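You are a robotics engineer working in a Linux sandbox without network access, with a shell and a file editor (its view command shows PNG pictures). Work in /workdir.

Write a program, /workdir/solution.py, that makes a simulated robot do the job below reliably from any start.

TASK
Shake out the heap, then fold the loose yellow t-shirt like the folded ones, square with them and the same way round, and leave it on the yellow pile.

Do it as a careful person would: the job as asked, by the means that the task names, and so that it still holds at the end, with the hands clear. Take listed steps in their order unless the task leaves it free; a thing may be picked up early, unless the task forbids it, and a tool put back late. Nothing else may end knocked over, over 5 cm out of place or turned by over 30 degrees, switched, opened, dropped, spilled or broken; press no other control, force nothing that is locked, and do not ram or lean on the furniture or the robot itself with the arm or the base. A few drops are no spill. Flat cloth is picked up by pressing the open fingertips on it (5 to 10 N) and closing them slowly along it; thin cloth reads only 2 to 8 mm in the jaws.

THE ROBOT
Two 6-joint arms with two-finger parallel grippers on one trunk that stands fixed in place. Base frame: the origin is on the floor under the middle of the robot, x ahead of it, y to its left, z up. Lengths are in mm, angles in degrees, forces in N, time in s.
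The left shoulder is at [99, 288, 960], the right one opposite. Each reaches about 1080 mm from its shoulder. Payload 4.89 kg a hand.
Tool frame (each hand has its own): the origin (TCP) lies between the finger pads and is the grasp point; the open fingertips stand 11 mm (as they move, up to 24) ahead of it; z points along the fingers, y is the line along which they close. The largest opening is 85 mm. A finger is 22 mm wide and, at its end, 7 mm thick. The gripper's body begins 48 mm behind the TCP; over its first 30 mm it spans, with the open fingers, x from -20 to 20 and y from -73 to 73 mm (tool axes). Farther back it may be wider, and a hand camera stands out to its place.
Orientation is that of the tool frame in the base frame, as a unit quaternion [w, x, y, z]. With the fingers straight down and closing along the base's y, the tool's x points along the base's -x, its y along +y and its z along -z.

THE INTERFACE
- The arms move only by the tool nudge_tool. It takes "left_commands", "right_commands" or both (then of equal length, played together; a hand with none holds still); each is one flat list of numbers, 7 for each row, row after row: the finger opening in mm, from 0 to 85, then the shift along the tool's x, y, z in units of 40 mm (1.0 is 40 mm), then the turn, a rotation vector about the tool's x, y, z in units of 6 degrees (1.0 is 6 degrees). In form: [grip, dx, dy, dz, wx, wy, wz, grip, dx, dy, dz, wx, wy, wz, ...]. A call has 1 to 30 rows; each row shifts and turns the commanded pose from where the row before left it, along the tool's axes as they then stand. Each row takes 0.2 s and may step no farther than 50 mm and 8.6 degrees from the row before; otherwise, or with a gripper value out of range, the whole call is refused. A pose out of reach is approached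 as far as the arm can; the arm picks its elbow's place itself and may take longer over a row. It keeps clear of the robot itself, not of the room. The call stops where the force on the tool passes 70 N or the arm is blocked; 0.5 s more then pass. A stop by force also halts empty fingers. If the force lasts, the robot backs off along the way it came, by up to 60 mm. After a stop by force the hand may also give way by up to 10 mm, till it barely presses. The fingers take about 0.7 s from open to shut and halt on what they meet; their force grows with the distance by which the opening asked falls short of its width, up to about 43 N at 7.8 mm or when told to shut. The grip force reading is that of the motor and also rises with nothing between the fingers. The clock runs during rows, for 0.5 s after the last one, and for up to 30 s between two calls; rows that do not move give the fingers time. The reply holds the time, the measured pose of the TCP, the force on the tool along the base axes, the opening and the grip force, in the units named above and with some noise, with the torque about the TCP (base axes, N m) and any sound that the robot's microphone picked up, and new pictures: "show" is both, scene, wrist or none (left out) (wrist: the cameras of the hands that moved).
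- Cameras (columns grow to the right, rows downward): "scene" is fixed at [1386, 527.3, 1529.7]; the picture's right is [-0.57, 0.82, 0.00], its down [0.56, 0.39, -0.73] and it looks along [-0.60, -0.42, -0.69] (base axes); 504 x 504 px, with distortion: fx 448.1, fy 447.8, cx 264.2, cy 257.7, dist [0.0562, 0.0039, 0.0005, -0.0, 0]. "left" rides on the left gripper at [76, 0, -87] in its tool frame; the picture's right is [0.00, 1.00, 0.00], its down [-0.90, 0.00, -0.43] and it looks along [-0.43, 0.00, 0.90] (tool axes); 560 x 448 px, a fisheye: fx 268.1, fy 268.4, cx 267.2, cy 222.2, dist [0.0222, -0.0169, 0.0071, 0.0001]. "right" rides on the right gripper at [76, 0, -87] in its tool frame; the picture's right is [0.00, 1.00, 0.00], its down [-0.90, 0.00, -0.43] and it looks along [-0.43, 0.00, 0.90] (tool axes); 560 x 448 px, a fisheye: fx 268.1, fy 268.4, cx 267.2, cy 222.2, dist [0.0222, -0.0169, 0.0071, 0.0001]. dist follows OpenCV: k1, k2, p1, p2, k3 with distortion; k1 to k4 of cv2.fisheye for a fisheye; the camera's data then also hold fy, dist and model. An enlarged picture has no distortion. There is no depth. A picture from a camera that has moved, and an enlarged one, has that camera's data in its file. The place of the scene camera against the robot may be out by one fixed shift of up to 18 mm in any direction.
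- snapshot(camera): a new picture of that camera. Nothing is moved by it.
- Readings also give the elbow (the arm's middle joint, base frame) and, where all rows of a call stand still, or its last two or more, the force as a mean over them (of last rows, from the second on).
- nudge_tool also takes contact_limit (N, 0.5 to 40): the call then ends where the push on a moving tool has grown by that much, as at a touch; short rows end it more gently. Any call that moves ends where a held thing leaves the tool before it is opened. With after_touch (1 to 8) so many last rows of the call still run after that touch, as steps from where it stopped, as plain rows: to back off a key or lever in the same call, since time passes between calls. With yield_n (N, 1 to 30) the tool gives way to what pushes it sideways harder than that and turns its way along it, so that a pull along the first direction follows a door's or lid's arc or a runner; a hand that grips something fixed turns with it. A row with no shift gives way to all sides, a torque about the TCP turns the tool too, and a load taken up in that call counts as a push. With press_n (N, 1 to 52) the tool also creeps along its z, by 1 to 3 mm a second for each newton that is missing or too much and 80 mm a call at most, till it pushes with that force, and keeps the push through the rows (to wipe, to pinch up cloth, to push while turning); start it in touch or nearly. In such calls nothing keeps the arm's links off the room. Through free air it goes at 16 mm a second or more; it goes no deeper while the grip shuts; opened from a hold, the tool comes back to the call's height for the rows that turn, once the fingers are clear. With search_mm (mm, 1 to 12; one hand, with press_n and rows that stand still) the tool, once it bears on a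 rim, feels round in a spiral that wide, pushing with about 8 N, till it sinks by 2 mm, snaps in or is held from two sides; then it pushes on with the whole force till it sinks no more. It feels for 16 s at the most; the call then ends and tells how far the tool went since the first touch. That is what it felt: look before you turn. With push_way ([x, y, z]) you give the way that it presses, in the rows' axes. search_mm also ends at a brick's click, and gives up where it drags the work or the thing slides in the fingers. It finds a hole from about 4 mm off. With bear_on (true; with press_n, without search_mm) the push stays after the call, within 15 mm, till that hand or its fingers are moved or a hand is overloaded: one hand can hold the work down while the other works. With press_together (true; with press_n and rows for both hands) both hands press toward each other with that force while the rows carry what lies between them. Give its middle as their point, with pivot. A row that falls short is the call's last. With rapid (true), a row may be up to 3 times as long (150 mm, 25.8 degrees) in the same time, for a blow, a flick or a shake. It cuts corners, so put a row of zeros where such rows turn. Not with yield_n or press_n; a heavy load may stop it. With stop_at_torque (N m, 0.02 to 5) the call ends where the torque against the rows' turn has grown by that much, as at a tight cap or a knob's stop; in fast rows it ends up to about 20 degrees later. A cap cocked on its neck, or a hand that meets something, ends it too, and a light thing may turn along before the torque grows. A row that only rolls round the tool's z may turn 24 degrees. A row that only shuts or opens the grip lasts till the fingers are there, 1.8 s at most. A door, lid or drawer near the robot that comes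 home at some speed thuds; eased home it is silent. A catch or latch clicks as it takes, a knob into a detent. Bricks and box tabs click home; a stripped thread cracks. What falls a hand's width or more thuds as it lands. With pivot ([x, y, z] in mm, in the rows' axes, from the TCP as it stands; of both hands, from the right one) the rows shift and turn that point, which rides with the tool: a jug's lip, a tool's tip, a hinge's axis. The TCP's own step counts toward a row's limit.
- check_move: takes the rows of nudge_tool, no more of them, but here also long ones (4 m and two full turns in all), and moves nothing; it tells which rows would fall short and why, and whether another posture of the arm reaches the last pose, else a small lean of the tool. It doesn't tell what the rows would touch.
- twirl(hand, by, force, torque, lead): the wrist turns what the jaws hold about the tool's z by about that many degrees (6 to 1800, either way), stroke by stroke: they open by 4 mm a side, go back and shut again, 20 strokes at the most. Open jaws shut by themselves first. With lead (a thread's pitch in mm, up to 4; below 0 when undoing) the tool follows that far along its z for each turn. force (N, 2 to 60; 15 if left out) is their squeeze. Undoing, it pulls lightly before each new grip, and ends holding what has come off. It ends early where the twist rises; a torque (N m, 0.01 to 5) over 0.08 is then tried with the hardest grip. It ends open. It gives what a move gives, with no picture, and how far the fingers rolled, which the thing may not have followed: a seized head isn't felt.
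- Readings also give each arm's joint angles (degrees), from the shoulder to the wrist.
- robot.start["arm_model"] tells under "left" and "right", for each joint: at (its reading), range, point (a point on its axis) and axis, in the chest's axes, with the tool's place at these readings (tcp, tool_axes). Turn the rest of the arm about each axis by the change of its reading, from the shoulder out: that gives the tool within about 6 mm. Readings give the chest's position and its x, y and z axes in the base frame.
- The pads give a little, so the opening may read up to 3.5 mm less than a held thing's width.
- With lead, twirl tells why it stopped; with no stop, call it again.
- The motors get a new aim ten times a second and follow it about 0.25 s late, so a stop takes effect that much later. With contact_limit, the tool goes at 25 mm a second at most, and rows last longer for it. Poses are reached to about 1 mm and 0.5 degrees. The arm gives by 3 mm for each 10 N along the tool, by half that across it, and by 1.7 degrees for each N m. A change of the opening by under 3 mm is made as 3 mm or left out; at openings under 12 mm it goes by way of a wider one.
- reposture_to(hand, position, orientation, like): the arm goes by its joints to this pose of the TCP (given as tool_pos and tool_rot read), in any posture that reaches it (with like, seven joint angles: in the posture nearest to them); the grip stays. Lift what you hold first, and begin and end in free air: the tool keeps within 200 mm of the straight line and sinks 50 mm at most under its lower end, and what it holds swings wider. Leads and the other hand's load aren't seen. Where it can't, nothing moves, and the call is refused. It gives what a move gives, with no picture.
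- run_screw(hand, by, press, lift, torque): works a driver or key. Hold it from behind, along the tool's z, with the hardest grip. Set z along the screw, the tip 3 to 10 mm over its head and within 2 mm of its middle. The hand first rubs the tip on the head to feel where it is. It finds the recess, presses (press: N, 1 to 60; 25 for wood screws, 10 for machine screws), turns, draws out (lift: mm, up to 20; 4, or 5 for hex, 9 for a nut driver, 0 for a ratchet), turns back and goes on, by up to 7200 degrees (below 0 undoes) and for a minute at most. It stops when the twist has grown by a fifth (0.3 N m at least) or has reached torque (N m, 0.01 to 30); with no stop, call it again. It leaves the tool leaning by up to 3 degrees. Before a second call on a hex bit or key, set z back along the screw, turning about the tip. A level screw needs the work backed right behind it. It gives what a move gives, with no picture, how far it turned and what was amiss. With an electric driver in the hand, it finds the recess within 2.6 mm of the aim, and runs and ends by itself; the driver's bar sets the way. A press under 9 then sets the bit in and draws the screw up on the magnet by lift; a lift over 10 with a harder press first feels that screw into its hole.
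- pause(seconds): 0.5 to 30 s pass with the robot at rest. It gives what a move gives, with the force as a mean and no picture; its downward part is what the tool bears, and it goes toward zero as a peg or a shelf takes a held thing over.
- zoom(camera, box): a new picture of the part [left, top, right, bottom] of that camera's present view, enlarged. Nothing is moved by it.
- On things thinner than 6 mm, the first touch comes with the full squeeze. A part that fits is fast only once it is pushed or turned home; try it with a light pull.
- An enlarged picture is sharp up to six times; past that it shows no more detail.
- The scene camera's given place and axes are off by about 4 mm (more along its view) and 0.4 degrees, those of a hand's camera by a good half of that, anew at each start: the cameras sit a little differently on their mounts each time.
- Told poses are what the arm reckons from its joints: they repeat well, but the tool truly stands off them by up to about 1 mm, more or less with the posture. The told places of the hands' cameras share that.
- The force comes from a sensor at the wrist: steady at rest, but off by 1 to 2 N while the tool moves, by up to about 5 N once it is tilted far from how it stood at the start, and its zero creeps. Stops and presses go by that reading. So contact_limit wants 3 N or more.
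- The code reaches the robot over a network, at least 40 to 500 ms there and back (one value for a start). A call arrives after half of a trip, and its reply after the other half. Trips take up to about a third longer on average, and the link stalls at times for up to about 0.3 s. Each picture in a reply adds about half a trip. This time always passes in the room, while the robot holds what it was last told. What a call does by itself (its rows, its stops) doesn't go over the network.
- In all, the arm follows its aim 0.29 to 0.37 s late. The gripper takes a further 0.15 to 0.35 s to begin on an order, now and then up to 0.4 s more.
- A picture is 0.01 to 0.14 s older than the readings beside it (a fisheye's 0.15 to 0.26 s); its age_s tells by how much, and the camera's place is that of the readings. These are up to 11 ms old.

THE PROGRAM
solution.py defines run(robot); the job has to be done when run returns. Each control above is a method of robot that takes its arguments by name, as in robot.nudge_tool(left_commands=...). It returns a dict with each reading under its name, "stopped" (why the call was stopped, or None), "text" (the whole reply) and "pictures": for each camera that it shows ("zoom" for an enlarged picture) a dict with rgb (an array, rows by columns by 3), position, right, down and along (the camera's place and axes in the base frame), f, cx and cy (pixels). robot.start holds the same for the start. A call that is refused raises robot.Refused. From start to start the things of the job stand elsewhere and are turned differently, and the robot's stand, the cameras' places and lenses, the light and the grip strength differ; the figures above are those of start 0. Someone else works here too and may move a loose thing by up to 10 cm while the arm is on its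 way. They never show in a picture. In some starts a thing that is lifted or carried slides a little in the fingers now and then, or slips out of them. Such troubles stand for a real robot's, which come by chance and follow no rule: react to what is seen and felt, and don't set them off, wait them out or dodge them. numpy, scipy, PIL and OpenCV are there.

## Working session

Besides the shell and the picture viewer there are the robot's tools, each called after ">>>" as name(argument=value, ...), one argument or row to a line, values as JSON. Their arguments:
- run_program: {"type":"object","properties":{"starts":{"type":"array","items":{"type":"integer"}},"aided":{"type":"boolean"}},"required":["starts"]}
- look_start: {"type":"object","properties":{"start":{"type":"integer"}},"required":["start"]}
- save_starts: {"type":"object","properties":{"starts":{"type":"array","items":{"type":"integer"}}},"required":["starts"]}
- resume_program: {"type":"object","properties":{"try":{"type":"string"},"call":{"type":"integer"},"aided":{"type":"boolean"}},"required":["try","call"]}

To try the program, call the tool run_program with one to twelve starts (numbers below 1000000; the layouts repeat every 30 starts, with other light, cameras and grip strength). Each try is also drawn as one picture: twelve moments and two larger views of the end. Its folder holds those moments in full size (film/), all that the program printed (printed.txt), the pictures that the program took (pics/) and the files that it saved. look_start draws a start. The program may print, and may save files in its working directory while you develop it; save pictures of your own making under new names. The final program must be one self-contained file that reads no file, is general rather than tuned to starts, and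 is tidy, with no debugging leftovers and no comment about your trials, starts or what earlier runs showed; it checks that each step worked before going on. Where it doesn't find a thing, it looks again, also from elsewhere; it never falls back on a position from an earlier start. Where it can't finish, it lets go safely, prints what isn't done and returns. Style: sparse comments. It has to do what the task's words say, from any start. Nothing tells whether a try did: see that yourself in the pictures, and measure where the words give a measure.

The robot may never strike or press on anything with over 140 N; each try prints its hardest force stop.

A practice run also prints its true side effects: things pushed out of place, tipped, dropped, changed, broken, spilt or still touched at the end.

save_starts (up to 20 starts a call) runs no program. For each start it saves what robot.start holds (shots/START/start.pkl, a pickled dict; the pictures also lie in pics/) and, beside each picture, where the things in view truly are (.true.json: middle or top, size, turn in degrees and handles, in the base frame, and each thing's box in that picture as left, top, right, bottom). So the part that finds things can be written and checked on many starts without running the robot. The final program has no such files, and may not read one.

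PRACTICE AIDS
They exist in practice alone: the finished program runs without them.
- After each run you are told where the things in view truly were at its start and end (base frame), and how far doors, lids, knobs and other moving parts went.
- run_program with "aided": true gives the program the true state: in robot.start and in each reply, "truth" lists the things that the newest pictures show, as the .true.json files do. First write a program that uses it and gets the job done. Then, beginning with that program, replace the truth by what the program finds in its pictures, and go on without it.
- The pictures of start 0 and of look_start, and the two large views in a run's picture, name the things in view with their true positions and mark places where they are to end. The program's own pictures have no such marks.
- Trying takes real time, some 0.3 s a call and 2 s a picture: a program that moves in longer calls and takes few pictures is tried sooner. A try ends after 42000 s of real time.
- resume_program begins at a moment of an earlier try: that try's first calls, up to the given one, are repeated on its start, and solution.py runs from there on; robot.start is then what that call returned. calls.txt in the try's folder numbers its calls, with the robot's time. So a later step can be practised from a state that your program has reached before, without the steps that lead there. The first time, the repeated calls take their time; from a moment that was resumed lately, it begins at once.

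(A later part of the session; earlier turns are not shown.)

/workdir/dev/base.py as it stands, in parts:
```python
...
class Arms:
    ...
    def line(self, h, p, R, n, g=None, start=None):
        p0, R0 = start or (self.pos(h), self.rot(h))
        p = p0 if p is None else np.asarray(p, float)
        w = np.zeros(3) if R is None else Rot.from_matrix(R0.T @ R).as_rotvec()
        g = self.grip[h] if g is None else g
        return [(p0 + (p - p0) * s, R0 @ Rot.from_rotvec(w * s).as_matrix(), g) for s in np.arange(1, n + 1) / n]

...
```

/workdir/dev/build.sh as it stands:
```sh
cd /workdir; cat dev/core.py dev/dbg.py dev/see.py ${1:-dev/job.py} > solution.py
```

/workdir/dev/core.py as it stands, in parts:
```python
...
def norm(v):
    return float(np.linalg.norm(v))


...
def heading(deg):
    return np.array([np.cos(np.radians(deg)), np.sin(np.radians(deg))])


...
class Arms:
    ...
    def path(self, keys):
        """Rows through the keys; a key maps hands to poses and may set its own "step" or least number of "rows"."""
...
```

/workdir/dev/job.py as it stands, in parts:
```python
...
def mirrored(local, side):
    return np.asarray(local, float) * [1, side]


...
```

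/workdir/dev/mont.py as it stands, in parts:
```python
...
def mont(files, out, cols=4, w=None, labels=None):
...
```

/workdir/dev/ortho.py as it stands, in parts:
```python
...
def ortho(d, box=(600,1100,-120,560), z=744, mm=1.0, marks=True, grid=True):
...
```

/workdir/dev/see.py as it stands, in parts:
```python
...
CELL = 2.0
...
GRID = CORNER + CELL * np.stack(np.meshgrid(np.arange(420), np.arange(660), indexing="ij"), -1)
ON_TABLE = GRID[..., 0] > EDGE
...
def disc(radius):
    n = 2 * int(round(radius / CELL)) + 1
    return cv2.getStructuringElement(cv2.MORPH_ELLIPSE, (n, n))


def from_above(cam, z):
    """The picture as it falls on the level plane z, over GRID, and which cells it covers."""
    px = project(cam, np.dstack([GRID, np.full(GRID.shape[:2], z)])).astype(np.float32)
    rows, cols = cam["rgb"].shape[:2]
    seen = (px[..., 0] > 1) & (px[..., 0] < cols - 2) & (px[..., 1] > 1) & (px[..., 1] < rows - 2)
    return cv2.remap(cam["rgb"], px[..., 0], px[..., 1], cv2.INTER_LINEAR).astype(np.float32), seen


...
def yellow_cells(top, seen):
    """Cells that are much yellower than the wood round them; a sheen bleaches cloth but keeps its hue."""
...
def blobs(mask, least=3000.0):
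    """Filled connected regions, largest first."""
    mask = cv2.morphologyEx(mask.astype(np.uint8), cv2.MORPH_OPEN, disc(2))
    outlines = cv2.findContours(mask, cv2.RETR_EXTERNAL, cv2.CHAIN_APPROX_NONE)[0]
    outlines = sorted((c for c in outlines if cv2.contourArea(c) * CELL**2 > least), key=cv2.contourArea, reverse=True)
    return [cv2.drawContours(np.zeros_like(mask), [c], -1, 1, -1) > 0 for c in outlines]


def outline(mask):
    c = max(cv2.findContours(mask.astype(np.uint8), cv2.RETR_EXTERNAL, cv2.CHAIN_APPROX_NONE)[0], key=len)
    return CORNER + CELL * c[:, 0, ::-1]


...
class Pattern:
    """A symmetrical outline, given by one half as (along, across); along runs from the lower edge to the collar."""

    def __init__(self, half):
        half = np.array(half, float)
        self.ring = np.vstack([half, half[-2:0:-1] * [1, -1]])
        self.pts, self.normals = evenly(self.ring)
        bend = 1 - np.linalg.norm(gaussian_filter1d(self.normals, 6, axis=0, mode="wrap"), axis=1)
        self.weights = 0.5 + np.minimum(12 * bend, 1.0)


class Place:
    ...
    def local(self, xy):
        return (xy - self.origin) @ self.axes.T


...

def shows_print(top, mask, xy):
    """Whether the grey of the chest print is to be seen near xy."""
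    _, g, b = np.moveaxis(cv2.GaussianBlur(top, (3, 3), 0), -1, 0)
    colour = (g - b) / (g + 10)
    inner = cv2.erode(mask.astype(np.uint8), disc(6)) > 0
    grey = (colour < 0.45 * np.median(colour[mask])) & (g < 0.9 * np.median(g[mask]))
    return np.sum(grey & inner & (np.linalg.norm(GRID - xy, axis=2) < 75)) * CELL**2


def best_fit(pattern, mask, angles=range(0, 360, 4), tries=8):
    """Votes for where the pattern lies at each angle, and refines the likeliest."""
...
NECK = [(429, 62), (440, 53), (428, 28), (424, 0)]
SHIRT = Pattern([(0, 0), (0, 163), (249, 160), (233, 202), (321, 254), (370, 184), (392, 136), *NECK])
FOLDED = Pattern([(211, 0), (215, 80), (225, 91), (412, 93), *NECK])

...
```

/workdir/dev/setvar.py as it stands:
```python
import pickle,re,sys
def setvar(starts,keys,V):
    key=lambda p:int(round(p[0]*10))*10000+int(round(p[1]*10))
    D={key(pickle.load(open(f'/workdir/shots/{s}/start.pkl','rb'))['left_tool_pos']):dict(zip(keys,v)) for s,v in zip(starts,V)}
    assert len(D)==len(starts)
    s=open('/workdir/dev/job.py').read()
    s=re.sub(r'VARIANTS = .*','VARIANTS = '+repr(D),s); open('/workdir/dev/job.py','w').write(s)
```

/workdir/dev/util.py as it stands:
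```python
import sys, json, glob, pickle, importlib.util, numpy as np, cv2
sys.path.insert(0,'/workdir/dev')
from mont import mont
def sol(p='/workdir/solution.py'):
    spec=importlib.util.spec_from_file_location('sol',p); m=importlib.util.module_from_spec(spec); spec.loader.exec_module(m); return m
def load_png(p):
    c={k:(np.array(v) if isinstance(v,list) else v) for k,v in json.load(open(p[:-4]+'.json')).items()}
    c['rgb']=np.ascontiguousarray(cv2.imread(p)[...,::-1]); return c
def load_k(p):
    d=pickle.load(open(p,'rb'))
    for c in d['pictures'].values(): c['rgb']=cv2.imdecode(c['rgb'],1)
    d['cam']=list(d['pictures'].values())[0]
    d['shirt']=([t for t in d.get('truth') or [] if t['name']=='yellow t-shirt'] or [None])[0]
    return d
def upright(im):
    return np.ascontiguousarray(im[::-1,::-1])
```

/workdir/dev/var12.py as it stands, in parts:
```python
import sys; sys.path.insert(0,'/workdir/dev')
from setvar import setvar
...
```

```bash
cd /workdir; cat dev/var12.py; python - <<'E'
import re
s=open('dev/see.py').read()
s=s.replace('''    """A symmetrical outline, given by one half as (along, across); along runs from the lower edge to the collar."""

    def __init__(self, half):
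        half = np.array(half, float)
        self.ring = np.vstack([half, half[-2:0:-1] * [1, -1]])
''','''    """An outline, given by its halves as (along, across); along runs from the lower edge to the collar."""

    def __init__(self, half, other=None):
        self.ring = np.vstack([half, np.array(other or half)[-2:0:-1] * [1.0, -1.0]])
''')
s=s.replace('''SHIRT = Pattern([(0, 0), (0, 163), (249, 160), (233, 202), (321, 254), (370, 184), (392, 136), *NECK])
''','''OPEN_SIDE = [(0, 0), (0, 163), (249, 160), (233, 202), (321, 254), (370, 184), (392, 136), *NECK]
FOLDED_SIDE = [(0, 0), (0, 90), (412, 93), *NECK]
SHIRT, ONE_SIDE_IN = Pattern(OPEN_SIDE), Pattern(FOLDED_SIDE, OPEN_SIDE)
''')
s=s.replace('''def shows_print(top, mask, xy):
    """Whether the grey of the chest print is to be seen near xy."""
    _, g, b = np.moveaxis(cv2.GaussianBlur(top, (3, 3), 0), -1, 0)
    colour = (g - b) / (g + 10)
    inner = cv2.erode(mask.astype(np.uint8), disc(6)) > 0
    grey = (colour < 0.45 * np.median(colour[mask])) & (g < 0.9 * np.median(g[mask]))
    return np.sum(grey & inner & (np.linalg.norm(GRID - xy, axis=2) < 75)) * CELL**2
''','''def find_print(top, mask, near):
    """The area and the middle of the chest print's grey, as far as it shows near a point."""
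    _, g, b = np.moveaxis(cv2.GaussianBlur(top, (3, 3), 0), -1, 0)
    colour = (g - b) / (g + 10)
    inner = cv2.erode(mask.astype(np.uint8), disc(6)) > 0
    grey = (colour < 0.45 * np.median(colour[mask])) & (g < 0.9 * np.median(g[mask]))
    pts = GRID[grey & inner & (np.linalg.norm(GRID - near, axis=2) < 75)]
    return len(pts) * CELL**2, pts.mean(0) if len(pts) else near


def sleeve_edge(shirt, side):
    """A point on the straightest stretch of a sleeve's outer edge, and that stretch's slant."""
    pts = shirt.local(outline(shirt.mask & ON_TABLE)) * [1, side]
    pts = pts[(pts[:, 0] > 215) & (pts[:, 0] < 345) & (pts[:, 1] > 0)]
    runs = []
    for slant in range(0, 41, 4):
        on, out = pts @ heading(slant), pts @ heading(slant + 90)
        run = out > out.max() - 7
        at = max(on[run].max() - 32, np.median(on[run]))
        runs.append((np.exp(-((out - out.max()) / 6) ** 2).sum(), slant, at * heading(slant) + np.median(out[run]) * heading(slant + 90)))
    return max(runs, key=lambda r: r[0])[:0:-1]
''')
open('dev/see.py','w').write(s)
E
cat > dev/t5.py <<'E'
import sys,glob,re
sys.path.insert(0,'/workdir/dev')
from util import *
from ortho import ortho
S=sol(); S.log=lambda *a:None
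ims=[]
for run in ('017','015'):
  for dd in sorted(glob.glob(f'/workdir/runs/{run}_start*')):
    fs=[f for f in sorted(glob.glob(dd+'/k*.pkl'))]
    sd=[i for i,f in enumerate(fs) if f.endswith('_side.pkl')]
    if not sd: continue
    for f,side in ((fs[sd[0]-1],1),(fs[sd[0]],-1)):
        d=load_k(f); top,seen=S.from_above(d['cam'],744)
        mask=[b for b in S.blobs(S.yellow_cells(top,seen)&(S.GRID[...,0]>525)&(S.GRID[...,1]>-125))][0]
        fit=S.best_fit(S.SHIRT if side>0 else S.ONE_SIDE_IN,mask,np.arange(160,195,4))
        p,sl=S.sleeve_edge(fit,side)
        im,P=ortho(d,(540,1040,-130,440),mm=2,grid=False,marks=False)
        cv2.polylines(im,[np.array([P(q) for q in fit.at(fit.pattern.ring)])],True,(255,0,0),1)
        a,b=[fit.at(S.mirrored(p+k*21*S.heading(sl),side)) for k in (-1,1)]
        cv2.line(im,P(a),P(b),(0,0,255),2)
        cv2.putText(im,'%s %d %s'%(dd[14:],sl,np.round(p)),(2,12),0,0.4,(0,0,0),1)
        ims.append(im)
mont(ims,'/tmp/a.png',7,None,['']*len(ims))
E
sh dev/build.sh; python dev/t5.py
```

```text
import sys; sys.path.insert(0,'/workdir/dev')
from setvar import setvar
starts=[1,2,4,3,5,6,7,8,10,14,15,17]
G=[-35,-5]
V=[(G[0],60,0,558,62,60),
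   (G[1],42,0,558,62,45),
   (G[0],42,1,558,70,60),
   (G[0],60,1,610,62,45),
   (G[0],42,0,558,70,35),
   (G[1],60,0,558,62,60),
   (G[0],42,1,610,62,60),
   (G[0],60,0,558,70,45),
   (G[1],42,0,558,62,45),
   (G[0],60,1,558,62,35),
   (G[1],42,0,610,70,45),
   (G[1],42,1,558,62,60)]
setvar(starts,["closing","sleeve","iron","fold","half","lean"],V)
```

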